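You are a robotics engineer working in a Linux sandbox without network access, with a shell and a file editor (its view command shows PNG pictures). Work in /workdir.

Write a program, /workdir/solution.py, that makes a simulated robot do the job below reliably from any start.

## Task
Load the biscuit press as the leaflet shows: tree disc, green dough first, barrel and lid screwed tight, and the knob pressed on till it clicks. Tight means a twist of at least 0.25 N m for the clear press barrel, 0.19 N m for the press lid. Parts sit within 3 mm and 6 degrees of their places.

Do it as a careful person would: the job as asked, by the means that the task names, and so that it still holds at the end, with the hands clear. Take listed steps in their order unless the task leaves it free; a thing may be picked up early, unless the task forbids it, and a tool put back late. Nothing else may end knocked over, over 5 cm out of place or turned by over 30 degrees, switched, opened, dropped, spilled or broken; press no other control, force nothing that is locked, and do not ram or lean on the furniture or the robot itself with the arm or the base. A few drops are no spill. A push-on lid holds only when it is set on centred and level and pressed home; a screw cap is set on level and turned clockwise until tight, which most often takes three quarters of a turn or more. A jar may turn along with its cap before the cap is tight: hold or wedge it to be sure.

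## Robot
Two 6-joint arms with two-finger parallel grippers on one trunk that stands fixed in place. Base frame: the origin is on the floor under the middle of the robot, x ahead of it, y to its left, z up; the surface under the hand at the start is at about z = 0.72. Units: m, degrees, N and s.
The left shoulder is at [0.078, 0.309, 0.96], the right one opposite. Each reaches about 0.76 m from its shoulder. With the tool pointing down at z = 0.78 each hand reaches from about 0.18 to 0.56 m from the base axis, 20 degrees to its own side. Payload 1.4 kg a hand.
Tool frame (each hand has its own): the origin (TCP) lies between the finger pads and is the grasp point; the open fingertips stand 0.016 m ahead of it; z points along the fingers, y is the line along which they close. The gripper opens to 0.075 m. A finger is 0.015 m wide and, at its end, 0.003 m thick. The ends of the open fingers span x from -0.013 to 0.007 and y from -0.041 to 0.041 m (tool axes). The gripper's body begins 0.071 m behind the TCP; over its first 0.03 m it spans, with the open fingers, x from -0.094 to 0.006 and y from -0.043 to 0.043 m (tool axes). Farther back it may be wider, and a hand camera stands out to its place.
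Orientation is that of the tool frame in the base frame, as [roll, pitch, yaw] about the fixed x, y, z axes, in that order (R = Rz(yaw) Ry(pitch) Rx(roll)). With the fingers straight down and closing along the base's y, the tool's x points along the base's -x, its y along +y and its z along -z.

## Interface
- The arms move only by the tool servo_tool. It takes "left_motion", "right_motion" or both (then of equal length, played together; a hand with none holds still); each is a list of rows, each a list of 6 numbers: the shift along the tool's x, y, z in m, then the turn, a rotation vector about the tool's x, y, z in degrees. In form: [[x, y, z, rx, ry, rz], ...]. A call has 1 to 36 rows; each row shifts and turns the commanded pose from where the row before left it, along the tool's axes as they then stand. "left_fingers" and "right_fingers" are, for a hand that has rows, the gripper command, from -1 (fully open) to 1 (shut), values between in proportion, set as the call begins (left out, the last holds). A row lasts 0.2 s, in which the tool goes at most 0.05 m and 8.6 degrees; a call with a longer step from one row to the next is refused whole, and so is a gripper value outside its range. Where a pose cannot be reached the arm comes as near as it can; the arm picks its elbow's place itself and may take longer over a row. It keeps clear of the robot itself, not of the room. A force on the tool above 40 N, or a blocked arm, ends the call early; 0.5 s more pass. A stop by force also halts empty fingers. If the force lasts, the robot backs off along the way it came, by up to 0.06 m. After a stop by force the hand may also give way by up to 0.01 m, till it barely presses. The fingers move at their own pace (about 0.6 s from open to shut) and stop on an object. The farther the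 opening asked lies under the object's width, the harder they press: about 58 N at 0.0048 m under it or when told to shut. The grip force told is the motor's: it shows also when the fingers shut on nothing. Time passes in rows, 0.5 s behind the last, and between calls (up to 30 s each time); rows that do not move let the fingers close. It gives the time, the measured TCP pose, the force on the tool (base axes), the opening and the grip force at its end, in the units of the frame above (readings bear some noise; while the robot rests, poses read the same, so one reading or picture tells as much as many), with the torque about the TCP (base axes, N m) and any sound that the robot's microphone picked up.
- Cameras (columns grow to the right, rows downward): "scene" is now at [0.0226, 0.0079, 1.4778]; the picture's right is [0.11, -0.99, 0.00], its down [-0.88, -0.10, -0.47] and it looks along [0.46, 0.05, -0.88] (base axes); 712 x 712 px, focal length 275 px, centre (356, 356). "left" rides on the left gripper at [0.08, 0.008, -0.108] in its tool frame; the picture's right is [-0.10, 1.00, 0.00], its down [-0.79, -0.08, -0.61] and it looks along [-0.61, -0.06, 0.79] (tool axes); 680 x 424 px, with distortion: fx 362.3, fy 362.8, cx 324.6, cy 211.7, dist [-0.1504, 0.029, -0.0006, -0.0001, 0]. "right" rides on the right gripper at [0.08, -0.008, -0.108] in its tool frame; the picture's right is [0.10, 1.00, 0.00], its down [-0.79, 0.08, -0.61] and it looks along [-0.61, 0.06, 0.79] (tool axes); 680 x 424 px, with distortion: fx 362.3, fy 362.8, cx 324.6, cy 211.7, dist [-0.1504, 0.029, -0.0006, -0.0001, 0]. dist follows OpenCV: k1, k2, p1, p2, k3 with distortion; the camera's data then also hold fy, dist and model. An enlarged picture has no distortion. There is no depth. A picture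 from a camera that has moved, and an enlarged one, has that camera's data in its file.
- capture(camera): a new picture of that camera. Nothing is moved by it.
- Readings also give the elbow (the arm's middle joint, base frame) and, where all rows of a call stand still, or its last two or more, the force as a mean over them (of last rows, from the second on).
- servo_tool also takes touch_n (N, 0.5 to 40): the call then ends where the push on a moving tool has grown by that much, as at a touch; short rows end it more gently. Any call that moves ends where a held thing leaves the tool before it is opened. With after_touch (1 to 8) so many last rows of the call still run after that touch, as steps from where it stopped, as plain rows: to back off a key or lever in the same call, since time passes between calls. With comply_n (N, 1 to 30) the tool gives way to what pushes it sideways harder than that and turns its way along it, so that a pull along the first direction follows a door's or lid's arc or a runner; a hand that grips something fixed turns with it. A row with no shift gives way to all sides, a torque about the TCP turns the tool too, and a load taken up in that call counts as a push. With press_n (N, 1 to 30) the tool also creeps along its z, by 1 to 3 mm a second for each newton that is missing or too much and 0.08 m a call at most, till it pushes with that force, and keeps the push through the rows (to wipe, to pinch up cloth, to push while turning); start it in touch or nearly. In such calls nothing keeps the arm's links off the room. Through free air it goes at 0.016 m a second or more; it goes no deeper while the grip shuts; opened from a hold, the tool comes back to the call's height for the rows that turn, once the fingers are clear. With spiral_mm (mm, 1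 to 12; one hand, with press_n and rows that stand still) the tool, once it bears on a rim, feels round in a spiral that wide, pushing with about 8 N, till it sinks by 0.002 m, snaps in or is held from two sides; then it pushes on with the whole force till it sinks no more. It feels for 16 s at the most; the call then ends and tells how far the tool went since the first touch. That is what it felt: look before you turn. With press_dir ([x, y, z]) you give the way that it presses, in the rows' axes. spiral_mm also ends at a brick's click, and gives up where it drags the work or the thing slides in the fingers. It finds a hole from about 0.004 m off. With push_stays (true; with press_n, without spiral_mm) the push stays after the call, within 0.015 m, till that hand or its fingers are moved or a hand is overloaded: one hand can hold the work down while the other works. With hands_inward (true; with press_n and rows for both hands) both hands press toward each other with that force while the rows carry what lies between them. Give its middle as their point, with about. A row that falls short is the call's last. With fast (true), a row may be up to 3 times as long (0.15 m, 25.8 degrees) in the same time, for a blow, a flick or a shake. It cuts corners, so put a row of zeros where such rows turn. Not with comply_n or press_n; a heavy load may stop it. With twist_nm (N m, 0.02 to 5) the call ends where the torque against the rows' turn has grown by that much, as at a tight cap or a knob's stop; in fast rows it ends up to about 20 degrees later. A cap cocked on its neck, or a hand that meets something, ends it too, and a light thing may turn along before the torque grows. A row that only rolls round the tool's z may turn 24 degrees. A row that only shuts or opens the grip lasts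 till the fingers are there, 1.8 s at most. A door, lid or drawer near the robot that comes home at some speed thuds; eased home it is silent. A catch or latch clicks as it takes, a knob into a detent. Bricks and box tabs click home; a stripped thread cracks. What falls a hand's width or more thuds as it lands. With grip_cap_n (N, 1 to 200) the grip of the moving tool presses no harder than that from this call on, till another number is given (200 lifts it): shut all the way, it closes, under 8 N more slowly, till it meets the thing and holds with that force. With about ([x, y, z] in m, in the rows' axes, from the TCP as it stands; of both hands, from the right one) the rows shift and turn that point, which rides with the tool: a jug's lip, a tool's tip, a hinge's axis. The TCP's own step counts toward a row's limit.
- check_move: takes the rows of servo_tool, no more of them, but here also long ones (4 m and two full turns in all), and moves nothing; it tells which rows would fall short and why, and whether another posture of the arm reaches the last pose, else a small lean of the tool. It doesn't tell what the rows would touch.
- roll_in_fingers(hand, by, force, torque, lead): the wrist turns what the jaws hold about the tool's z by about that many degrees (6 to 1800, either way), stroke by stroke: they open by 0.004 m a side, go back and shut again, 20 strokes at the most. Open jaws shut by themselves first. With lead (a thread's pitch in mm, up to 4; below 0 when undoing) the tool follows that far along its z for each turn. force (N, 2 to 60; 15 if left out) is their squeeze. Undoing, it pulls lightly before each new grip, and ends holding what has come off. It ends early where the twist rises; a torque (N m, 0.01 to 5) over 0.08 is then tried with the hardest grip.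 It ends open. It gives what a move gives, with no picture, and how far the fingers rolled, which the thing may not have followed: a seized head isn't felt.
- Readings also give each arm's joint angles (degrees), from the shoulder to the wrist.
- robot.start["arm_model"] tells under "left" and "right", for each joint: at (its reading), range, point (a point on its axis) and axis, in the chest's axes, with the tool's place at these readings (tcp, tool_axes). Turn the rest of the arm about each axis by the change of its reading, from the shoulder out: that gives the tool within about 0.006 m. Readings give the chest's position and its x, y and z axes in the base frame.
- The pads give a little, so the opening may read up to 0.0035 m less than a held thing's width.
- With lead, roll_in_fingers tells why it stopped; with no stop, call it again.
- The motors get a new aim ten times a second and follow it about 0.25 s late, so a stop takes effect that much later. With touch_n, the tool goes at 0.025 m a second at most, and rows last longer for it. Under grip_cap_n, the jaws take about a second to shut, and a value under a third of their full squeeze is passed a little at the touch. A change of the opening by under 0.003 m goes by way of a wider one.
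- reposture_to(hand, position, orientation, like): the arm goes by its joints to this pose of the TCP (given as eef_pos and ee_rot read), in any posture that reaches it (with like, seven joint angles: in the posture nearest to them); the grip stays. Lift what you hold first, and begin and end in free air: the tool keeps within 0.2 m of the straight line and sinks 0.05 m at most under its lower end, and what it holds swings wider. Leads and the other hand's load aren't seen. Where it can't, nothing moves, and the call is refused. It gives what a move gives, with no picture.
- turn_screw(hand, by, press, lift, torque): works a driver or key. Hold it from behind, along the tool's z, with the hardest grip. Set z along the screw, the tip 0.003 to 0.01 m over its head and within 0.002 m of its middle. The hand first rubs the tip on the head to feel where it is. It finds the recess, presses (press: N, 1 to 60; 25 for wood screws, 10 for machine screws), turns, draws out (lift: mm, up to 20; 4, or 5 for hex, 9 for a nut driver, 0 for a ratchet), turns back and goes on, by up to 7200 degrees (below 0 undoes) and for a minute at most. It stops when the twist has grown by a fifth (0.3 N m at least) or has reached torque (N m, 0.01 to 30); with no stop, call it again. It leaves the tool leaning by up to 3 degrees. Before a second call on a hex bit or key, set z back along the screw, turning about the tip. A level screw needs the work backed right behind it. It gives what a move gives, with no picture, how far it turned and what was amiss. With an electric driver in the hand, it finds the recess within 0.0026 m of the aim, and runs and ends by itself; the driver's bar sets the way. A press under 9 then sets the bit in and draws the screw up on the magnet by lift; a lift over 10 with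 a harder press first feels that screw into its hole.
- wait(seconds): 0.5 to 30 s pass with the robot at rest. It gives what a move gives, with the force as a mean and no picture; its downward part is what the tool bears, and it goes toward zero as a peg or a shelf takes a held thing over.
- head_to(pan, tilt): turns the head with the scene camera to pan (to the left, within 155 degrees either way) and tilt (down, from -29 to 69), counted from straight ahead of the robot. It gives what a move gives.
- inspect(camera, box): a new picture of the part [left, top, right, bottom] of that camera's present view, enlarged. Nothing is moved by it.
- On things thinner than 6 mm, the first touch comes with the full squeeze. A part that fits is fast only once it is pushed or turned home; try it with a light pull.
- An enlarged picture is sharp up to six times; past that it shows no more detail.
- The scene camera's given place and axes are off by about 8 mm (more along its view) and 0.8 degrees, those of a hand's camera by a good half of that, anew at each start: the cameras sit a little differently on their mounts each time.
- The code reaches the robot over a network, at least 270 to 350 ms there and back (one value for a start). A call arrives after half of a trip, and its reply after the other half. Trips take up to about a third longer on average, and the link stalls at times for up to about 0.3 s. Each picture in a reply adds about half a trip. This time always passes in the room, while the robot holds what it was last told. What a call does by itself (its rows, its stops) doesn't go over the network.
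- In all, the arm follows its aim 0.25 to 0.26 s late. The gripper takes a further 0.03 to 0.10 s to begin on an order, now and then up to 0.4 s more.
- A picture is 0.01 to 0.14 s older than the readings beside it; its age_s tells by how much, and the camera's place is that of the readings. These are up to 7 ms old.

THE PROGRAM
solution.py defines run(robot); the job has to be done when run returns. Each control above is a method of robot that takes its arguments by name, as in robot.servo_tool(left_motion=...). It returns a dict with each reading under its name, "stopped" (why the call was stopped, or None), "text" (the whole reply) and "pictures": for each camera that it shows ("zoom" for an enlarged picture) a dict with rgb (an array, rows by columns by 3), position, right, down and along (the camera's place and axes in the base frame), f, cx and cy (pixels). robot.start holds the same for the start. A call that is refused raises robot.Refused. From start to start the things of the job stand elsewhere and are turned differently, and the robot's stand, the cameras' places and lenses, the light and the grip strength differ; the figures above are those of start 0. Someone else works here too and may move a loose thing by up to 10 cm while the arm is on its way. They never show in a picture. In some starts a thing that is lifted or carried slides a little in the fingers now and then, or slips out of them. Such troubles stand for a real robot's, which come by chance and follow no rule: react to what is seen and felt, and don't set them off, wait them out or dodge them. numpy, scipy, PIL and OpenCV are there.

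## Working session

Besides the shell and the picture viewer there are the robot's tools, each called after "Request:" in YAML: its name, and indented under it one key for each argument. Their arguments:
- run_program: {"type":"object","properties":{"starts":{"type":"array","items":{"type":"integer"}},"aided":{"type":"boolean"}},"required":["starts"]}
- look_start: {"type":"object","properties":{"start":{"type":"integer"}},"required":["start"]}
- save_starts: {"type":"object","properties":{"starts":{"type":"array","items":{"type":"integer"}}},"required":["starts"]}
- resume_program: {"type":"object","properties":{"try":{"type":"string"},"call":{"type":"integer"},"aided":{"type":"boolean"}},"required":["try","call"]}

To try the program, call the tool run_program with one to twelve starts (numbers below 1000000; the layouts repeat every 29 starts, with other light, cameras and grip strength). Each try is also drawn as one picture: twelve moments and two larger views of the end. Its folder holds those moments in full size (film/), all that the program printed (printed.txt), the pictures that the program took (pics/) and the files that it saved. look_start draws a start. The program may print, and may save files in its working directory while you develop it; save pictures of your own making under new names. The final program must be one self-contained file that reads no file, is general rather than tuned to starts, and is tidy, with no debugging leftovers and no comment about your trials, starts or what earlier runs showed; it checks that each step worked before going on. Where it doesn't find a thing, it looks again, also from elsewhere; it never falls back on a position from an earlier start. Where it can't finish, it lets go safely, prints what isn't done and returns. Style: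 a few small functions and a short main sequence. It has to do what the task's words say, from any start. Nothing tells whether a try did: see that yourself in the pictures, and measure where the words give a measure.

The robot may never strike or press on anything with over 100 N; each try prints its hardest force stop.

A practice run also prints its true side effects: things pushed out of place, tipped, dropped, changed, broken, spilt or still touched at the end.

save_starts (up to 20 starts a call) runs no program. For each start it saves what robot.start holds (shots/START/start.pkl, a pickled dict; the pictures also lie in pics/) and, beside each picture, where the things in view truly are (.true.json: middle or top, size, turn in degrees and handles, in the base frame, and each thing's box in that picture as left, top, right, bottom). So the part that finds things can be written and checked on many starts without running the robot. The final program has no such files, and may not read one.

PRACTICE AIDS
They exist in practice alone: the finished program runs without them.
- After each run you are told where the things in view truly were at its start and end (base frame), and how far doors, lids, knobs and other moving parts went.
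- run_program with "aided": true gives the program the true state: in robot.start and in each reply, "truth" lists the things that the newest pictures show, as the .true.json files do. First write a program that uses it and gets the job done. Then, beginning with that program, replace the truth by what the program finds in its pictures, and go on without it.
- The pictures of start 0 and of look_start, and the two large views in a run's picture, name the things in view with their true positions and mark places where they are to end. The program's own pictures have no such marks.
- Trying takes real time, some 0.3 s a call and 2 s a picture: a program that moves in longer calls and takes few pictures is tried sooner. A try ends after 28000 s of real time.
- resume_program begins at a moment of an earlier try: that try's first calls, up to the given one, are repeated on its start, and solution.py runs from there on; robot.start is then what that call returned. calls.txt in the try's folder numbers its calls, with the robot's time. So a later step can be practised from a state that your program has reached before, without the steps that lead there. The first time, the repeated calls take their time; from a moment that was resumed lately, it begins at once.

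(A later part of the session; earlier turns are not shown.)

```bash
cd /workdir; ls; ls src dev runs; wc src/*; cat src/1_geometry.py src/2_shapes.py
```

```text
__pycache__
dev
lg.sh
mkx.sh
pics
runs
shots
solution.py
src
start0
tmp
dev:
base0.py
bundle.py
ctl.py
dbg0.py
e1.py
e2.py
e3.py
e4.py
e5.py
e6.py
e7.py
finger.py
kinfit.py
lib.py
mont.py
plot.py
rings.py
shape.py
t1.py
t2.py
t3.py
t4.py
vis0.py
x0.py
x1.py
x2.py
x3.py

runs:
002_start0
003_start0
004_start10
005_start13
005_start42
005_start71
006_start13
007_start13
007_start8
008_start0
008_start1
008_start12
008_start13
008_start14
008_start15
008_start16
008_start17
008_start4
008_start6
008_start7
008_start9
009_start11
010_start11
011_start8
012_start11
012_start8
013_start11
014_start11
015_start0
015_start11
016_start11
017_start11

src:
1_geometry.py
2_shapes.py
3_vision.py
4_hand.py
5_plan.py
   82   306  2356 src/1_geometry.py
  132  1062  7187 src/2_shapes.py
  143  1084  7780 src/3_vision.py
  183  1249  9498 src/4_hand.py
  107   788  5429 src/5_plan.py
  647  4489 32250 total
"""Loads the biscuit press: tree disc, barrel, green dough, cream dough, plunger, lid, knob.

All parts are solids of revolution. They are found by fitting their outlines to enlarged pictures: first
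from the head, then from the hand, which sees the part it holds and the place it goes to in one picture.
Lengths are in m and angles in degrees; a pose is a pair (position, rotation matrix) in the base frame.
"""
from collections import namedtuple

import cv2
import numpy as np
from scipy.spatial.transform import Rotation

TABLE = 0.72
UP = np.array([0.0, 0.0, 1.0])
MM = 0.001


class Trouble(Exception):
    """A step did not work."""


# ---------------------------------------------------------------- geometry

def norm(v):
    return np.linalg.norm(v, axis=-1)


def unit(v):
    return v / np.maximum(norm(v), 1e-12)[..., None]


def turn(vector):
    return Rotation.from_rotvec(np.array(vector, float), degrees=True).as_matrix()


def turn_of(R):
    return Rotation.from_matrix(R).as_rotvec(degrees=True)


def angle(a, b):
    return np.degrees(np.arctan2(norm(np.cross(a, b)), a @ b))


def swing(a, b):
    """The smallest rotation that takes direction a to direction b."""
    return turn(unit(np.cross(a, b) + [1e-12, 0, 0]) * angle(a, b))


def flat(v):
    return v * [1, 1, 0]


def heading(v):
    return np.degrees(np.arctan2(v[1], v[0]))


def facing(yaw, lean=0.0):
    """The tool pointing down with its jaws level, then leaning so that it points toward yaw."""
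    return turn([0, 0, yaw]) @ turn([0, 180 - lean, 0])


def chain(outer, inner):
    return outer[0] + outer[1] @ inner[0], outer[1] @ inner[1]


def camera_pose(picture):
    axes = np.array([picture["right"], picture["down"], picture["along"]]).T
    return np.array(picture["position"]), Rotation.from_matrix(axes).as_matrix()


def between(start, end, step, degrees=8.0):
    """Evenly spaced poses after start, up to end."""
    shift, twist = end[0] - start[0], turn_of(start[1].T @ end[1])
    n = int(np.ceil(max(norm(shift) / step, norm(twist) / degrees, 1)))
    return [(start[0] + shift * k / n, start[1] @ turn(twist * k / n)) for k in range(1, n + 1)]


def grid(spans, steps):
    axes = [np.arange(-int(span / step), int(span / step) + 1) * step for span, step in zip(spans, steps)]
    return np.stack(np.meshgrid(*axes), -1).reshape(-1, len(axes))


# ---------------------------------------------------------------- the parts

OUTLINE, CREASE, RING = range(3)
RED, GREEN, CREAM = (0, 16, 0.42, 1), (120, 45, 0.22, 1), (41, 13, 0.2, 0.68)   # hue, its spread, saturation
YELLOW, PINK = (46, 14, 0.55, 1), (338, 22, 0.2, 0.62)


class Shape:
    """A solid of revolution: its half section as (radius, height) in mm, its sharp corners and printed rings."""

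    def __init__(self, name, colour, section, creases=(), rings=()):
        self.name, self.colour, self.creases = name, colour, creases
        self.section, self.rings = np.array(section) * MM, np.array(rings) * MM
        self.radius, self.height = self.section.max(0)

    def radius_at(self, height):
        """The greatest radius from that height up."""
        return self.section[self.section[:, 1] >= min(height, self.height - 3 * MM), 0].max()

    def hit(self, eye, points):
        """For each point, the least t at which eye + t (point - eye) meets the surface."""
        (r0, z0), (r1, z1) = self.section.T, np.roll(self.section, -1, 0).T
        d = (points - eye)[..., None]
        across, toward, off = d[:, 0] ** 2 + d[:, 1] ** 2, d[:, 0] * eye[0] + d[:, 1] * eye[1], eye[:2] @ eye[:2]
        with np.errstate(all="ignore"):
            t = (z0 - eye[2]) / d[:, 2]
            r = np.sqrt(across * t * t + 2 * toward * t + off)
            first = np.where((z0 == z1) & ((r - r0) * (r - r1) <= 0) & (t > 0), t, np.inf)
            slope = (r1 - r0) / (z1 - z0)
            r_eye, r_step = r0 + slope * (eye[2] - z0), slope * d[:, 2]
            a, b, c = across - r_step ** 2, toward - r_eye * r_step, off - r_eye ** 2
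            for sign in (-1, 1):
                t = (sign * np.sqrt(b * b - a * c) - b) / a
                z = eye[2] + t * d[:, 2]
                first = np.where(((z - z0) * (z - z1) <= 0) & (t > 0) & (r0 + r1 > 0), np.minimum(first, t), first)
        return first.min(1)

    def lines(self, eye, spacing):
        """Rows of (radius, height, bearing, radial and upward run, corner number): all that may be a contour."""
        near, rows = np.arctan2(eye[1], eye[0]), []
        for i, (r, z) in enumerate([*self.section, *[(self.radius + 0.1 * MM, z) for z in self.rings]]):
            n = int(2 * np.pi * r / spacing)
            rows += [(r, z, near + 2 * np.pi * (k + 0.5) / n, 0, 0, i) for k in range(n)]
        for (r, z), (dr, dz) in zip(self.section, np.roll(self.section, -1, 0) - self.section):
            graze = (r + dr / dz * (eye[2] - z)) / norm(eye[:2]) if dz and r + dr / 2 else 1
            n = round(np.hypot(dr, dz) / spacing) if abs(graze) < 1 else 0
            rows += [(r + dr * (k + 0.5) / n, z + dz * (k + 0.5) / n, near + side * np.arccos(graze), dr, dz, -1)
                     for side in (-1, 1) for k in range(n)]
        return np.array(rows)

    def contour(self, eye, spacing):
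        """The contour seen from eye, in the part's frame: points, outward normals and kinds."""
        r, z, bearing, dr, dz, corner = self.lines(eye, spacing).T
        c, s = np.cos(bearing), np.sin(bearing)
        points = np.c_[r * c, r * s, z]
        along = np.where((corner >= 0)[:, None], np.c_[-s, c, dz], np.c_[dr * c, dr * s, dz])
        normals, distance = unit(np.cross(along, points - eye)), norm(points - eye)
        ahead, behind = self.hit(eye, points + normals * 3e-5), self.hit(eye, points - normals * 3e-5)
        normals[behind > ahead] *= -1
        front, back = (np.minimum(ahead, behind) - 1) * distance, (np.maximum(ahead, behind) - 1) * distance
        crease = np.isin(corner, self.creases) & (back > -0.2 * MM)
        kinds = np.where(corner >= len(self.section), RING, np.where(np.isinf(back), OUTLINE, CREASE))
        keep = (kinds == RING) | (abs(front) < 2 * MM) & (crease | (back > 4 * MM))
        return points[keep], normals[keep], kinds[keep]

    def hides(self, eye, points):
        return (self.hit(eye, points) < 0.997) & (len(self.rings) == 0)


class Stack:
    """Parts on one axis, given as (shape, height of its underside), seen as one."""

    def __init__(self, parts):
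        self.name, self.colour, self.parts = "press", None, parts
        self.radius, self.height = np.max([(shape.radius, z + shape.height) for shape, z in parts], 0)

    def radius_at(self, height):
        return max(shape.radius_at(height - z) for shape, z in self.parts if height < z + shape.height + MM)

    def contour(self, eye, spacing):
        pieces = [(z, *shape.contour(eye - z * UP, spacing)) for shape, z in self.parts if shape in (FOOT, BARREL, LID)]
        points, normals, kinds = (np.concatenate(c) for c in zip(*[(p + z * UP, n, k) for z, p, n, k in pieces]))
        keep = ~self.hides(eye, points + unit(eye - points) * 2 * MM)
        return points[keep], normals[keep], kinds[keep]

    def hides(self, eye, points):
        return np.any([shape.hides(eye - z * UP, points - z * UP) for shape, z in self.parts], 0)


DISC_SECTION = [(0, 0), (23.5, 0), (23.5, 2.5), (0, 2.5)]
ROLL_SECTION = [(0, 0), (17.5, 0), (18.5, 1), (18.5, 32), (17.9, 33.4), (16.5, 34), (0, 34)]
FOOT = Shape("press foot", RED, [(33, 0), (36, 0), (36, 3), (28.5, 12), (28.5, 26), (25.5, 26), (24.5, 25),
                                 (24.5, 14), (19, 14), (19, 8), (26, 8)], creases=(4, 5))
DISC, STAR, HEART = (Shape(name + " disc", colour, DISC_SECTION)
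                     for name, colour in (("tree", GREEN), ("star", YELLOW), ("heart", PINK)))
BARREL = Shape("press barrel", None, [(21, 0), (23, 0), (24, 1.2), (24, 96.8), (23, 98), (21, 98)], creases=(5,),
               rings=range(20, 81, 10))
GREEN_ROLL, CREAM_ROLL = Shape("green dough roll", GREEN, ROLL_SECTION), Shape("cream dough roll", CREAM, ROLL_SECTION)
PLUNGER = Shape("press plunger", None, [(0, 0), (20, 0), (20, 10), (19, 11), (6, 11), (6, 80), (4, 80), (4, 92.8),
                                        (2, 94), (0, 94)], creases=(2,))
LID = Shape("press lid", RED, [(25, 0), (27.75, 0), (27.75, 14.4), (25.6, 16.7), (6.4, 16.7), (6.4, 11.3),
                               (25, 11.3)], creases=(4,))
KNOB = Shape("plunger knob", RED, [(0, 0), (13, 0), (14.3, 11), (19, 13.5), (19, 21), (13.7, 25.2), (0, 25.5)],
             creases=(4,))


class Body(namedtuple("Body", "shape base axis match", defaults=(UP, 0.0))):
    """A part at a place: the middle of its underside, its axis, and the share of its contour that was seen."""

    def at(self, height):
        return self.base + self.axis * height

    @property
    def middle(self):
        return self.at(self.shape.height / 2)

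    def carried(self, pose):
        return self._replace(base=pose[0] + pose[1] @ self.base, axis=pose[1] @ self.axis)

    def seen_from(self, pose):
        return self._replace(base=(self.base - pose[0]) @ pose[1], axis=self.axis @ pose[1])

    def contour(self, eye, spacing):
        R = swing(UP, self.axis)
        points, normals, kinds = self.shape.contour((eye - self.base) @ R, spacing)
        return points @ R.T + self.base, normals @ R.T, kinds

    def hides(self, eye, points):
        R = swing(UP, self.axis)
        return self.shape.hides((eye - self.base) @ R, (points - self.base) @ R)
```

```bash
cd /workdir; cat src/3_vision.py
```

```text
# ---------------------------------------------------------------- seeing

FINGER_FACES = np.array([(1, 0, 0, 7.7), (0, 0, 1, 16.7), (-1, 0, 0.79, 19.5), (0, -1, 0, 0.5), (0, 1, 0.2, 6.6)])


class View:
    """An enlarged picture and the pose of its camera. `jaws` gives the tool's pose and opening, if it is in view."""

    def __init__(self, picture, pose, tint, jaws=None):
        self.rgb = picture["rgb"].astype(np.float32) / np.float32(tint)
        self.f, self.centre = picture["f"], np.array([picture["cx"], picture["cy"]]) - 0.5
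        self.eye, self.R = pose
        self.size = np.array(self.rgb.shape[1::-1])
        self.jaws, self.maps = jaws, {}

    def pixels(self, points):
        v = (points - self.eye) @ self.R
        return v[..., :2] / np.maximum(v[..., 2:], MM) * self.f + self.centre

    def pitch(self, point):
        """The length that one pixel covers at a point."""
        return max((point - self.eye) @ self.R[:, 2], 0.05) / self.f

    def behind_fingers(self, points):
        (p, R, width), hidden = self.jaws, False
        limits = FINGER_FACES[:, 3] * MM + FINGER_FACES[:, 1] * width / 2
        for faces in (FINGER_FACES[:, :3] @ R.T, FINGER_FACES[:, :3] * [1, -1, 1] @ R.T):
            rate = (points - self.eye) @ faces.T
            t = (limits - faces @ (self.eye - p)) / (rate + 1e-12)
            hidden |= np.where(rate < 0, t, 0).max(1) < np.minimum(np.where(rate >= 0, t, 1).min(1), 1)
        return hidden

    def shows(self, points, others=()):
        uv = self.pixels(points)
        seen = ((uv > 4) & (uv < self.size - 5)).all(-1)
        if self.jaws:
            seen &= ~self.behind_fingers(points)
        for other in others:
            seen &= ~other.hides(self.eye, points)
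        return seen

    def coloured(self, colour):
        if colour not in self.maps:
            hue, spread, least, most = colour
            h, s, v = cv2.split(cv2.cvtColor(cv2.GaussianBlur(self.rgb, (0, 0), 0.8), cv2.COLOR_RGB2HSV))
            self.maps[colour] = np.float32((abs((h - hue + 180) % 360 - 180) < spread) & (s > least) & (s <= most) & (v > 25))
        return self.maps[colour]

    def grain(self, colour, blur):
        """Per pixel, the direction of edges and lines as (cos, sin) of the doubled angle, fading where there are none."""
        if (colour, blur) not in self.maps:
            image = self.coloured(colour) if colour else np.log(self.rgb[..., 1] + 30)
            image = cv2.GaussianBlur(image, (0, 0), 0.7)
            gx, gy = cv2.Sobel(image, -1, 1, 0), cv2.Sobel(image, -1, 0, 1)
            tensor = cv2.GaussianBlur(np.dstack([gx * gx - gy * gy, 2 * gx * gy, gx * gx + gy * gy]), (0, 0), 0.7)
            floor = 2.0 if colour else 3 * np.median(tensor[..., 2]) + 1e-3
            self.maps[colour, blur] = cv2.GaussianBlur(tensor[..., :2] / (tensor[..., 2:] + floor), (0, 0), blur)
        return self.maps[colour, blur]


def sample(image, uv):
    return cv2.remap(image, uv.astype(np.float32), None, cv2.INTER_LINEAR)


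def agreement(view, contour, shifts, colour, blur):
    """How well a contour runs along the picture's edges after each of the shifts, from -1 to 1."""
    points, normals, kinds = contour
    n = unit(view.pixels(points + normals * 1e-4) - view.pixels(points))
    doubled, scores = np.c_[n[:, 0] ** 2 - n[:, 1] ** 2, 2 * n[:, 0] * n[:, 1]], []
    for some in np.array_split(shifts, len(shifts) // 2000 + 1):
        uv = view.pixels(points + some[:, None])
        score = np.einsum("ijk,jk->i", sample(view.grain(colour, blur), uv), doubled) / len(points)
        scores.append(score * sample(view.coloured(colour), uv - n * (2 + 2 * blur)).mean(1) if colour else score)
    return np.concatenate(scores)


def search(view, guess, shifts, step, others=()):
    """The guess, moved by the best of the shifts."""
    points, normals, kinds = guess.contour(view.eye, 4 * MM if guess.shape is BARREL else 2 * MM)
    keep = view.shows(points, others) & ((kinds == OUTLINE) | (guess.shape.colour is None))
    if keep.sum() < 15:
        return guess._replace(match=0.0)
    blur = max(0.5, round(step / view.pitch(guess.middle)) / 2)
    scores = agreement(view, (points[keep], normals[keep], kinds[keep]), shifts, guess.shape.colour, blur)
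    return guess._replace(base=guess.base + shifts[scores.argmax()], match=scores.max())


def edge_offsets(view, uv, n, rings, reach):
    """Along each normal: how many pixels off the clearest edge (or dark line) lies, and how clear it is."""
    steps = np.arange(-np.ceil(reach) - 3, np.ceil(reach) + 3.1, 0.5)
    across = uv[:, None] + steps[:, None] * n[:, None]
    strip = np.mean([sample(view.rgb, across + k * n[:, None, ::-1] * [1, -1]) for k in (-1.5, -0.5, 0.5, 1.5)], 0)
    grey = strip[..., 1] + strip[..., 2]
    line = np.minimum(grey[:, :-10], grey[:, 10:]) / 2 + (grey[:, :-10] + grey[:, 10:]) / 4 - grey[:, 5:-5]
    clear = np.where(rings[:, None], line, norm(strip[:, 7:-3] - strip[:, 3:-7]))
    before, peak, after, steps = clear[:, :-2], clear[:, 1:-1], clear[:, 2:], steps[6:-6]
    peaks = np.maximum(peak, 0) * ((peak >= before) & (peak >= after))
    best = np.arange(len(uv)), np.argmax(np.sqrt(peaks) * np.exp(-0.5 * (steps / reach) ** 2), 1)
    fine = (before - after)[best] / np.minimum((before + after - 2 * peak)[best], -1e-6)
    return steps[best[1]] + 0.25 * np.clip(fine, -1, 1), peaks[best]


def snap(view, contour, pivot, reach, play, tilted):
    """The small shift and turn about pivot that lay a contour on the picture's edges, and the share that fits.

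    play gives how far the result may stray (m, degrees); tilted is the turn already used up."""
    points, normals, kinds = contour
    uv = view.pixels(points)
    n = (view.pixels(points + normals * 1e-4) - uv) / 1e-4
    offsets, clear = edge_offsets(view, uv, unit(n), kinds == RING, reach)
    J = np.c_[normals, np.radians(np.cross(points - pivot, normals))] * norm(n)[:, None]
    prior, x = np.repeat(2 / np.array(play), 3) ** 2, np.zeros(6)
    for scale in np.geomspace(reach, max(reach / 5, 0.4), 8):
        w = clear ** 2 / (clear ** 2 + 50) / (1 + ((offsets - J @ x) / scale) ** 2) ** 2
        x = np.linalg.solve((J.T * w) @ J + np.diag(prior), (J.T * w) @ offsets - prior * np.r_[0, 0, 0, tilted])
    return x[:3], x[3:], np.mean((abs(offsets - J @ x) < np.maximum(0.7, 0.2 * MM * norm(n))) & (clear > 4))


def fit(view, guess, slack=2 * MM, play=(0.02, 10), others=()):
    """The body near the guess whose contour lies on the picture's edges."""
    body, pitch = guess, view.pitch(guess.middle)
    for reach in np.geomspace(max(slack / pitch, 3), 2, 6):
        contour = body.contour(view.eye, max(3 * pitch, MM))
        keep = view.shows(contour[0], others)
        if keep.sum() < 15:
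            return guess._replace(match=0.0)
        tilted = turn_of(swing(guess.axis, body.axis))
        shift, twist, match = snap(view, [c[keep] for c in contour], body.middle, reach, play, tilted)
        axis = turn(twist) @ body.axis
        body = Body(body.shape, body.middle + shift - axis * body.shape.height / 2, axis, match)
    return body


def locate(view, guess, spread, depth, play=(0.02, 10), others=()):
    """Finds a part up to `spread` beside the guess and up to `depth` before or behind it."""
    step = max(spread / 20, 0.6 * MM)
    shifts = grid([spread, spread, depth], [step, step, 4 * MM]) @ swing(UP, guess.middle - view.eye).T
    found = [fit(view, search(view, guess, shifts, step, others), 1.5 * MM + step, play, others)]
    if guess.shape is BARREL:   # its rings also fit one ring higher or lower
        found += [fit(view, found[0]._replace(base=found[0].at(k * 10 * MM)), MM, play, others) for k in (-1, 1)]
    return max(found, key=lambda body: body.match)
```

```bash
cd /workdir; cat src/4_hand.py src/5_plan.py
```

```text
# ---------------------------------------------------------------- an arm

WIDEST = 0.075
JOINT_RANGES = np.array([(-148, 173), (-88, 118), (22, 165), (-88, 88), (8, 172), (-118, 118)])
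BACKLASH = np.array([0.35, 0.85, 0.75, 0.6, 0.3, 0.4])   # degrees by which friction lets a joint trail its aim
STIFFNESS = np.radians([80, 80, 80, 10, 10, 10])         # N m per degree
MISREAD = np.array([0.3, 0.8, 0.8, 2.0, 2.0, 1.5])       # degrees by which a joint's reading may be off
FINGER_EDGES = [((7, 2.75, 14.5), (7, 7.5, -12)), ((7, 7.5, -12), (7.2, 14.8, -30)), ((5, 0.26, 16), (-6, 0.26, 16)),
                ((6.5, 0.8, 15.5), (6.5, 1.7, 15.5)), ((-6, 0.26, 16), (-30.5, 0.68, -15))]   # mm, y from the pad


def forward(sign, q):
    """The tool pose of the left (sign 1) or right arm; the joints' axes; the TCP's way per radian of each."""
    axes = [(0, 0, -sign), (0, 1, 0), (0, 1, 0), (0, 1, 0), (0, 0, sign), (-sign, 0, 0)]
    links = [(0.02, 0, 0), (0, 0, 0.264), (0.245, 0, 0.06), (0.074, 0, 0), (0, 0, 0), (0.1663, 0, -0.044)]
    p, R, hinges = np.array([0.06, 0.3 * sign, 0.96]), np.eye(3), []
    for axis, link, degrees in zip(np.array(axes), links, q - [0, 0, 90, 0, 90, 0]):
        hinges.append((p, R @ axis))
        R = R @ turn(axis * degrees)
        p = p + R @ link
    places, axes = np.array(hinges).transpose(1, 0, 2)
    return (p, R @ turn([0, 90, 0])), axes, np.cross(axes, p - places)


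def joints(sign, p, R):
    """The joint angles for one or many tool poses; NaN when out of reach."""
    wrist = p - R @ [0.044, 0, 0.1663] - [0.06, 0.3 * sign, 0.96]
    swivel = np.arctan2(wrist[..., 1], wrist[..., 0])
    local = Rotation.from_rotvec(-swivel[..., None] * UP) * Rotation.from_matrix(R @ turn([0, -90, 0]))
    pitch, yaw, roll = local.as_euler("YZX").T
    x, z = norm(wrist[..., :2]) - 0.02 - 0.074 * np.cos(pitch), wrist[..., 2] + 0.074 * np.sin(pitch)
    upper, lower = 0.264, np.hypot(0.245, 0.06)
    with np.errstate(invalid="ignore"):
        bend = np.arccos((x * x + z * z - upper ** 2 - lower ** 2) / (2 * upper * lower))
    shoulder = np.arctan2(x, z) - np.arctan2(lower * np.sin(bend), upper + lower * np.cos(bend))
    elbow = bend + np.arctan2(0.06, 0.245)
    return np.degrees([-sign * swivel, shoulder, elbow, pitch - shoulder - elbow + np.pi / 2,
                       sign * yaw + np.pi / 2, -sign * roll]).T


def leeway(q):
    """The degrees left to the nearest joint limit."""
    return np.nan_to_num(np.minimum(q - JOINT_RANGES[:, 0], JOINT_RANGES[:, 1] - q).min(-1), nan=-90)


def fit_fingers(view, width):
    """The camera's pose in the tool frame, from how it sees the fingers, and the share of their edges that fits."""
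    ends = np.array(FINGER_EDGES) * MM + [0, width / 2, 0]
    start, end = np.concatenate([ends, ends * [1, -1, 1]]).transpose(1, 0, 2)
    points = np.concatenate([start + (end - start) * share for share in np.linspace(0.05, 0.95, 12)])
    normals = unit(np.cross(np.tile(end - start, (12, 1)), points - view.eye))
    contour = points, normals, np.full(len(points), OUTLINE)
    shifts = grid([0.012, 0.014, 0.024], [MM, MM, 2 * MM]) @ view.R.T
    view.eye = view.eye - shifts[agreement(view, contour, shifts, None, 2.5).argmax()]
    for reach in (7, 5, 3, 2, 2):
        shift, twist, match = snap(view, contour, view.eye, reach, (0.02, 0.2), np.zeros(3))
        view.eye, view.R = view.eye - shift, turn(-twist) @ view.R
    return (view.eye, view.R), match


class Hand:
    """An arm with its gripper and camera. Its angles are the readings plus offsets that the camera finds."""

    def __init__(self, robot, side):
        self.robot, self.side, self.sign = robot, side, 1 if side == "left" else -1
        self.reply, self.lens = robot.start, robot.capture(camera=side)["pictures"][side]
        self.offsets, self.doubt = np.zeros(6), np.diag(MISREAD ** 2)
        self.aim, self.held = self.angles, None
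        (p, R), (eye, axes) = self.reading, camera_pose(self.lens)
        self.mount, self.mount_match, self.tint = ((eye - p) @ R, R.T @ axes), 0.0, (1, 1, 1)

    def read(self, name):
        return np.array(self.reply[f"{self.side}_{name}"])

    @property
    def reading(self):
        return self.read("eef_pos"), Rotation.from_euler("xyz", self.read("ee_rot"), degrees=True).as_matrix()

    @property
    def angles(self):
        return joints(self.sign, *self.reading) + self.offsets

    @property
    def pose(self):
        return self.pose_at(self.angles)

    @property
    def width(self):
        return float(self.read("gripper_width"))

    @property
    def load(self):
        return self.held.carried(self.pose)

    def pose_at(self, q):
        return forward(self.sign, q)[0]

    def outward(self, point):
        return flat(point - [0.06, 0.3 * self.sign, 0])

    def line(self, start, end, step):
        return [joints(self.sign, *pose) for pose in between(start, end, step)]

    def follow(self, path, width=None):
        """Leads the aim through a list of joint angles."""
        if not np.isfinite(path).all():
            raise Trouble("a pose is out of reach")
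        poses = [self.pose_at(self.aim - self.offsets)]
        for q in path:
            poses += between(poses[-1], self.pose_at(q - self.offsets), 0.048, 8.4)
        rows = [np.r_[(b[0] - a[0]) @ a[1], turn_of(a[1].T @ b[1])].round(7).tolist() for a, b in zip(poses, poses[1:])]
        fingers = {} if width is None else {self.side + "_fingers": max(1 - 2 * float(width) / WIDEST, -1.0)}
        for k in range(0, len(rows), 36):
            self.reply = self.robot.servo_tool(**{self.side + "_motion": rows[k:k + 36]}, **fingers)
            if self.reply["stopped"] or "out of reach" in self.reply["text"]:
                self.aim = self.angles
                raise Trouble(f"the {self.side} arm was stopped")
        self.aim = path[-1]

    def fingers(self, width):
        self.follow([self.aim], width)

    def bearing_down(self, q, newtons):
        """The aim with which the soft joints press straight down at q."""
        return q - newtons * forward(self.sign, q)[2][:, 2] / STIFFNESS

    def go(self, pose, step=0.02, lead=0.0, push=0.0):
        q = joints(self.sign, *pose)
        if leeway(q) < -4:
            raise Trouble("a pose is out of reach")
        self.follow(self.line(self.pose_at(self.aim), self.pose_at(self.bearing_down(q, push) + lead), step))

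    def nudge(self, pose, step=0.008):
        """A short move that leads each joint by as much as its friction makes it trail."""
        gap = self.aim - self.angles
        way = np.clip((joints(self.sign, *pose) - self.angles) / (0.6 * BACKLASH), -1, 1)
        lead = gap + way * np.maximum(0.7 * BACKLASH - np.sign(way) * gap, 0)
        self.go(pose, step, np.clip(lead, -1.7 * BACKLASH, 1.7 * BACKLASH))

    def settle(self, pose, within, tries, point=(0, 0, 0)):
        """Nudges till a point of the tool frame is within so many mm (x, y, z) of where the pose puts it."""
        for _ in range(tries):
            p, R = self.pose
            if norm((pose[0] - p + (pose[1] - R) @ point) / within) < MM and norm(turn_of(R.T @ pose[1])) < 1.5:
                break
            self.nudge(pose)

    def zoom(self, points, margin):
        """An enlarged picture of points that are given in the tool frame."""
        v, lens = (points - self.mount[0]) @ self.mount[1], self.lens
        depth, size = np.maximum(v[:, 2:], 0.05), np.array(lens["rgb"].shape[1::-1])
        xy = np.concatenate([(v[:, :2] + k * margin) / depth for k in (-1, 1)])
        uv = xy * (1 + lens["dist"][0] * np.minimum(norm(xy)[:, None] ** 2, 1)) * lens["f"] + [lens["cx"], lens["cy"]]
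        low, high = np.clip([uv.min(0), uv.max(0)], 0, size)
        half = size / 2 * max(*((high - low) / size), 0.17)
        middle = np.clip((low + high) / 2, half, size - half)
        box = [int(x) for x in (*(middle - half), *(middle + half))]
        return self.robot.inspect(camera=self.side, box=box)["pictures"]["zoom"]

    def look(self, bodies, margin):
        (p, R), camera = self.pose, chain(self.pose, self.mount)
        points = np.concatenate([body.contour(camera[0], 8 * MM)[0] for body in bodies])
        return View(self.zoom((points - p) @ R, margin), camera, self.tint, (p, R, self.width))

    def calibrate(self):
        """Finds where the camera truly sits, unless that is known already."""
        if self.mount_match < 0.8:
            view = View(self.zoom(np.zeros((1, 3)), 0.042), self.mount, self.tint)
            self.mount, self.mount_match = max(fit_fingers(view, self.width), (self.mount, self.mount_match),
                                               key=lambda fitted: fitted[1])

    def level(self, seen, height, blur):
        """Corrects the joint offsets by a body that stands upright at a known height; returns it as now seen.

        blur tells how well its tilt (degrees) and height (m) were measured."""
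        pose, axes, ways = forward(self.sign, self.angles)
        H = np.c_[axes[:, :2], np.radians(ways + np.cross(axes, seen.base - pose[0]))[:, 2]].T
        P = self.doubt + np.diag((0.15 * MISREAD) ** 2)
        gain = P @ H.T @ np.linalg.inv(H @ P @ H.T + np.diag(np.repeat(blur, (2, 1)) ** 2))
        change = gain @ np.r_[turn_of(swing(seen.axis, UP))[:2], height - seen.base[2]]
        self.offsets, self.aim, self.doubt = self.offsets + change, self.aim + change, P - gain @ H @ P
        return seen.seen_from(pose).carried(self.pose)

# ---------------------------------------------------------------- planning

PAD = np.array([0.001, 0.0, 0.012])   # the point between the pads through which a gripped part's axis runs
#                      fingertips' height on the part, its width there, its seat in the press, its height as it enters
Fit = namedtuple("Fit", "tips width seat mouth")
FITS = {shape: Fit(*np.array(mm) * MM) for shape, mm in {
    FOOT: (13, 57, 0, 0), DISC: (-4.5, 47, 14, 26), BARREL: (74, 48, 17, 26), GREEN_ROLL: (15, 37, 16.5, 115),
    CREAM_ROLL: (15, 37, 50.5, 115), PLUNGER: (48, 12, 84.5, 115), LID: (3.5, 55.5, 103.5, 178.5),
    KNOB: (8, 38, 165, 178.5)}.items()}


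def opening(shape):
    return min(FITS[shape].width + 0.03, WIDEST)


def hand_hull(width):
    """Balls (x, y, z, radius) in the tool frame that stand for the fingers, gripper, wrist and camera."""
    levels = [(16, -6, 2.5, 0), (3, -16, 4, 1), (-10, -27, 6, 2), (-35, -46, 14, 4), (-64, -70, 26, 6)]
    fingers = [(x, side * (width / MM / 2 + y), z, r) for z, back, y, r in levels
               for x in np.linspace(back, 7, 3) for side in (-1, 1)]
    boxes = [((-44, 0, -85), (45, 45, 12), 10), ((-44, 0, -150), (12, 12, 35), 24), ((88, 0, -120), (9, 16, 9), 19),
             ((35, 0, -135), (25, 1, 1), 15)]
    balls = [np.c_[grid(half, half) + middle, np.full(27, r)] for middle, half, r in boxes]
    return np.concatenate([fingers, *balls]) * MM


def balls_of(body):
    heights = np.linspace(0, body.shape.height, 2 + int(body.shape.height / 0.025))
    return np.array([(*body.at(z), body.shape.radius_at(z)) for z in heights])


def posts_of(body):
    """Upright cylinders (x, y, top, radius) that cover a body."""
    posts = balls_of(body)
    posts[:, 2] += posts[:, 3] * norm(flat(body.axis))
    posts[:-1, 2] = np.maximum(posts[:-1, 2], posts[1:, 2])
    return posts


def clearance(p, R, hull, posts):
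    """For each tool pose: how far the hull stays from the posts, and how far above the table."""
    points = p[:, None] + hull[:, :3] @ R.transpose(0, 2, 1)
    beside = np.hypot(points[..., :1] - posts[:, 0], points[..., 1:2] - posts[:, 1]) - posts[:, 3]
    apart = np.maximum(beside, points[..., 2:] - posts[:, 2]).min(2, initial=1.0)
    return (apart - hull[:, 3]).min(1), (points[..., 2] - hull[:, 3]).min(1) - TABLE


def gripped(shape, lean):
    """A part in the tool frame, gripped with the tool leaning against its axis."""
    axis = UP @ facing(0, lean)
    return Body(shape, PAD - axis * (FITS[shape].tips + 0.0065 * abs(axis[0]) + 0.004 * abs(axis[2])), axis)


def pose_for(held, place, R):
    """The tool pose nearest to orientation R that brings a held part to a place."""
    R = swing(R @ held.axis, place.axis) @ R
    return place.base - R @ held.base, R


def lookout(hand, p, R, sight):
    """Draws tool positions back till the camera has the point `sight` well in its picture."""
    eye, along = p + R @ hand.mount[0], R @ hand.mount[1][:, 2]
    ahead, steepest = unit(flat(along)), np.minimum(np.arcsin(-along[..., 2]) + np.radians(21), 1.5)
    short = (eye - sight)[..., 2] / np.tan(steepest) - ((sight - eye) * ahead).sum(-1)
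    return p - ahead * np.clip(short, 0, 0.16)[..., None]


def approach(hand, held, place, rise, sight, posts):
    """The best side from which to come down on a place: its score, and the pose from which to look first."""
    R = turn(np.arange(0, 360, 10)[:, None] * place.axis) @ swing(held.axis, place.axis)
    p = place.base - R @ held.base
    stops = [p, p + UP * rise / 2, p + UP * rise, lookout(hand, p + UP * (rise + 0.015), R, sight)]
    stops.insert(3, (stops[2] + stops[3]) / 2)
    q = np.array([joints(hand.sign, stop, R) for stop in stops])
    score, free = np.full(len(R), -np.inf), leeway(q).min(0)
    ok = free > 2
    if ok.any():
        apart, above = np.min([clearance(stop[ok], R[ok], hand_hull(opening(held.shape)), posts) for stop in stops], 0)
        room = np.minimum(apart, 6 * above) / MM
        score[ok] = (np.minimum(room, 12) + np.minimum(room, 30) / 4 + np.minimum(free[ok], 20) / 4
                     - abs(q[0, ok, 5]) / 40 - abs(q[0, ok, 4] - 90) / 20)
    return score.max(), (stops[-1][score.argmax()], R[score.argmax()])


def raised(hand, pose, height):
    """Joint angles for the pose lifted to at least that height, and drawn in as far as the reach asks."""
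    p = np.r_[pose[0][:2], max(pose[0][2], height)]
    for back in np.arange(0, 0.3, 0.01):
        q = joints(hand.sign, p - unit(hand.outward(p)) * back, pose[1])
        if leeway(q) > 1:
            return q
    raise Trouble("no way leads there")


def travel(hand, pose, posts, width=None):
    """Goes up, across and down to a pose, as low as the things on the table allow."""
    hull = np.concatenate([hand_hull(WIDEST)] + ([balls_of(hand.held)] if hand.held else []))
    for height in np.arange(TABLE + 0.05, TABLE + 0.37, 0.02):
        start, end = raised(hand, hand.pose, height), raised(hand, pose, height)
        across = np.linspace(start, end, 2 + int(abs(end - start).max() / (4 if hand.held else 5)))
        p, R = map(np.array, zip(*[hand.pose_at(q) for q in across]))
        apart, above = clearance(p, R, hull, posts)
        if apart.min() > 0.03 and above.min() > 0.03:
            break
    hand.follow([*hand.line(hand.pose, hand.pose_at(start), 0.025), *across,
                 *hand.line(hand.pose_at(end), pose, 0.025)], width)
```

```bash
cd /workdir; cat dev/lib.py dev/dbg0.py dev/mkx.sh mkx.sh dev/lg.sh lg.sh dev/t4.py 2>/dev/null
```

```text
import glob,pickle,time,sys,os
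exec(''.join(open(f).read()+'\n' for f in sorted(glob.glob('/workdir/src/[0-9]*.py'))))
np.set_printoptions(precision=4,suppress=True,linewidth=170)
NAMES=dict(foot=FOOT,tree=DISC,star=STAR,heart=HEART,barrel=BARREL,green=GREEN_ROLL,cream=CREAM_ROLL,lid=LID,knob=KNOB,plunger=PLUNGER)
def loadpic(tag):
    c,rep,tr=pickle.load(open(tag+'.pkl','rb')); c['rgb']=cv2.imread(tag+'.png')[...,::-1].copy(); return c,rep,tr
def true_body(tr,shape):
    t=[t for t in tr if t['name'].endswith(shape.name)]
    if not t: return None
    return Body(shape,np.array(t[0]['centre'])-UP*shape.height/2)
def draw(view,bodies,scale=1,img=None):
    im=np.clip(view.rgb,0,255).astype(np.uint8)[...,::-1].copy() if img is None else img
    if scale!=1: im=cv2.resize(im,None,fx=scale,fy=scale,interpolation=cv2.INTER_CUBIC)
    for b in bodies:
        P,N,K=b.contour(view.eye,max(5*view.pitch(b.middle)/scale,MM)); ok=view.shows(P,[o for o in bodies if o is not b])
        for (u,v),k,o in zip((view.pixels(P)+.5)*scale-.5,K,ok):
            if o: cv2.circle(im,(int(u*16),int(v*16)),12,[(255,255,0),(0,255,255),(255,0,0)][k],-1,cv2.LINE_AA,4)
    return im
def unpk(t): return Body(NAMES[t[0]],*t[1:])
def loadview(f):
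    d=pickle.load(open(f,'rb')); v=View(dict(rgb=cv2.imdecode(d['png'],1),f=d['f'],cx=d['centre'][0]+.5,cy=d['centre'][1]+.5),d['pose'],(1,1,1),d['jaws']); return v,d
def mm(v): return np.round(np.array(v)*1e3,1)
def sb(b): return f"{b.shape.name.replace('press ','')} {mm(b.base)} a{turn_of(swing(UP,b.axis))[:2].round(1)} m{b.match:.2f}"
def replies(d):
    o=[]
    with open(d+'/replies.pkl','rb') as f:
        while True:
            try: o.append(pickle.load(f))
            except EOFError: return o
def rp(L,h): return np.array(L[h+'_eef_pos']),Rotation.from_euler('xyz',L[h+'_ee_rot'],degrees=True).as_matrix()
import re,builtins,pickle,os
np.set_printoptions(precision=4,suppress=True,linewidth=200)
def log(*a):
    with open('log.txt','a') as f: builtins.print(re.sub(r'(?<=\S) +',' ',' '.join(map(str,a))).replace('[ ','[').replace(' ]',']'),file=f)
SH=dict(foot=FOOT,tree=DISC,star=STAR,heart=HEART,barrel=BARREL,green=GREEN_ROLL,cream=CREAM_ROLL,lid=LID,knob=KNOB,plunger=PLUNGER)
GAP=True
def mm(v): return np.round(np.array(v)*1e3,1)
def rp(L,h): return np.array(L[h+'_eef_pos']),Rotation.from_euler('xyz',L[h+'_ee_rot'],degrees=True).as_matrix()
class Spy:
    def __init__(s,r): s.r=r; s.start=r.start; s.truth={}; s.note(r.start,True); s.last=r.start; s.aim={h:rp(r.start,h) for h in ('left','right')}
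    def note(s,rep,quiet=False):
        o=''
        for t in rep.get('truth') or []:
            n=[k for k,v in SH.items() if t['name'].endswith(v.name)]; n=n[0] if n else t['name']
            key=(t['centre'],t.get('yaw'),t.get('tilt'))
            if n in s.truth and s.truth[n]!=key: o+=f" |{n} {[round(x*1e3) for x in key[0]]} y{key[1]} t{key[2]}"
            s.truth[n]=key
        return o
    def true(s,shape):
        n=[k for k,v in SH.items() if v is shape][0]
        return Body(shape,np.array(s.truth[n][0])-UP*shape.height/2)
    def __getattr__(s,name):
        def call(**kw):
            L=getattr(s.r,name)(**kw); n=s.r._n-1; s.n=n; o=s.note(L)
            h=kw.get('hand') or ('left' if 'left_motion' in kw else 'right' if 'right_motion' in kw else None)
            if h:
                s.last=L
                for row in kw.get(h+'_motion',[]): s.aim[h]=chain(s.aim[h],(np.array(row[:3]),turn(row[3:])))
                sg=1 if h=='left' else -1; gap=f"gap{mm(s.aim[h][0]-L[h+'_eef_pos'])}{(joints(sg,*s.aim[h])-joints(sg,*rp(L,h))).round(1)}" if GAP else ''
                pickle.dump((n,h,s.aim[h],{k:v for k,v in L.items() if k not in('pictures','text')}),open('replies.pkl','ab'))
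                extra=[l for l in L['text'].split('\n') if l and not l.startswith(('left_','right_','left joints','right joints','chest','head pan','time_s'))]
                opt={k:v for k,v in kw.items() if not k.endswith('_motion') and k!='hand'}
                log(f"#{n} t{L['time_s']} {h[0]} {mm(L[h+'_eef_pos'])} {gap} F{np.round(L[h+'_force']).astype(int)} T{L[h+'_wrist_torque']} w{mm(L[h+'_gripper_width'])} g{L[h+'_grasp_force']:.0f}",name if name!='servo_tool' else '',opt or '',*extra,o)
            elif o: log(f'#{n}',name,o)
            return L
        return call
def draw(view,bodies,scale=1):
    im=np.clip(view.rgb,0,255).astype(np.uint8)[...,::-1].copy()
    if scale!=1: im=cv2.resize(im,None,fx=scale,fy=scale,interpolation=cv2.INTER_CUBIC)
    for b in bodies:
        P,N,K=b.contour(view.eye,max(7*view.pitch(b.middle)/scale,MM)); ok=view.shows(P,[o for o in bodies if o is not b])
        for (u,v),k,o in zip((view.pixels(P)+.5)*scale-.5,K,ok):
            if o: cv2.circle(im,(int(u*16),int(v*16)),12,[(255,255,0),(0,255,255),(255,0,0)][k],-1,cv2.LINE_AA,4)
    return im
def sb(b): return f"{b.shape.name.replace('press ','')} {mm(b.base)} a{turn_of(swing(UP,b.axis))[:2].round(1)} m{b.match:.2f}"
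def pk(b): return ([k for k,v in SH.items() if v is b.shape][0],b.base,b.axis,b.match)
def dump(n,view,**kw):
    pickle.dump(dict(png=cv2.imencode('.png',np.clip(view.rgb,0,255).astype(np.uint8))[1],f=view.f,centre=view.centre,pose=(view.eye,view.R),jaws=view.jaws,**kw),open(f'v{n:03}.pkl','wb'))
cat src/[1-4]*.py dev/dbg0.py dev/x0.py dev/$1.py > solution.py
[ -n "$2" ] && python3 -c "print('STATE=',open('$2','rb').read())" >> solution.py
python3 -m py_compile solution.py
d=$(ls -d runs/* | tail -1); [ -n "$1" ] && d=$(ls -d runs/$1*); echo $d; sed -E 's/gap\[[^]]*\]\[[^]]*\]//; s/\|tree[^|]*//; s/ t[0-9.]+ ([lr]) / \1 /' $d/log.txt
exec(open('/workdir/dev/lib.py').read())
import json
class FR:
    def __init__(s,k): s.start=pickle.load(open(f'shots/{k}/start.pkl','rb'))
    def capture(s,camera): return s.start
def truth(k):
    T={}
    for f in glob.glob(f'shots/{k}/pics/*.true.json'):
        d=json.load(open(f))
        for t in (d if isinstance(d,list) else d['things']): T[t['name']]=t
    if os.path.exists(f'runs/008_start{k}/truth.pkl'):
        for t in pickle.load(open(f'runs/008_start{k}/truth.pkl','rb')): T[t['name']]=t
    return list(T.values())
if __name__=='__main__':
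  for k in range(19):
    r=FR(k); hands=[Hand(r,s) for s in ('left','right')]; T=truth(k); B={s:true_body(T,s) for s in NAMES.values()}; B={s:b for s,b in B.items() if b}
    o=''; t0=time.time()
    for s in FITS:
        if s not in B: o+=' --'; continue
        part=B.pop(s); posts=np.concatenate([posts_of(b) for b in B.values()]+[np.zeros((0,4))])
        res=[(approach(h,gripped(s,l),part,s.height-FITS[s].tips+.018,part.base,posts),h,l) for h in hands for l in range(0,61,5)]
        (sc,pose),h,l=max(res,key=lambda x:x[0][0]-abs(x[2]-15)/8); p,R=pose_for(gripped(s,l),part,pose[1])
        ap,ab=clearance(p[None],R[None],hand_hull(opening(s)),posts)
        o+=f" | {s.name.replace('press ','').replace('plunger k','k')[:3]} {h.side[0]}{l} c{ap[0]*1e3:.0f} f{leeway(joints(h.sign,p,R)):.0f}"
    print(k,o,[t['centre'][:2] for t in T if 'board' in t['name']],round(time.time()-t0,1))
```

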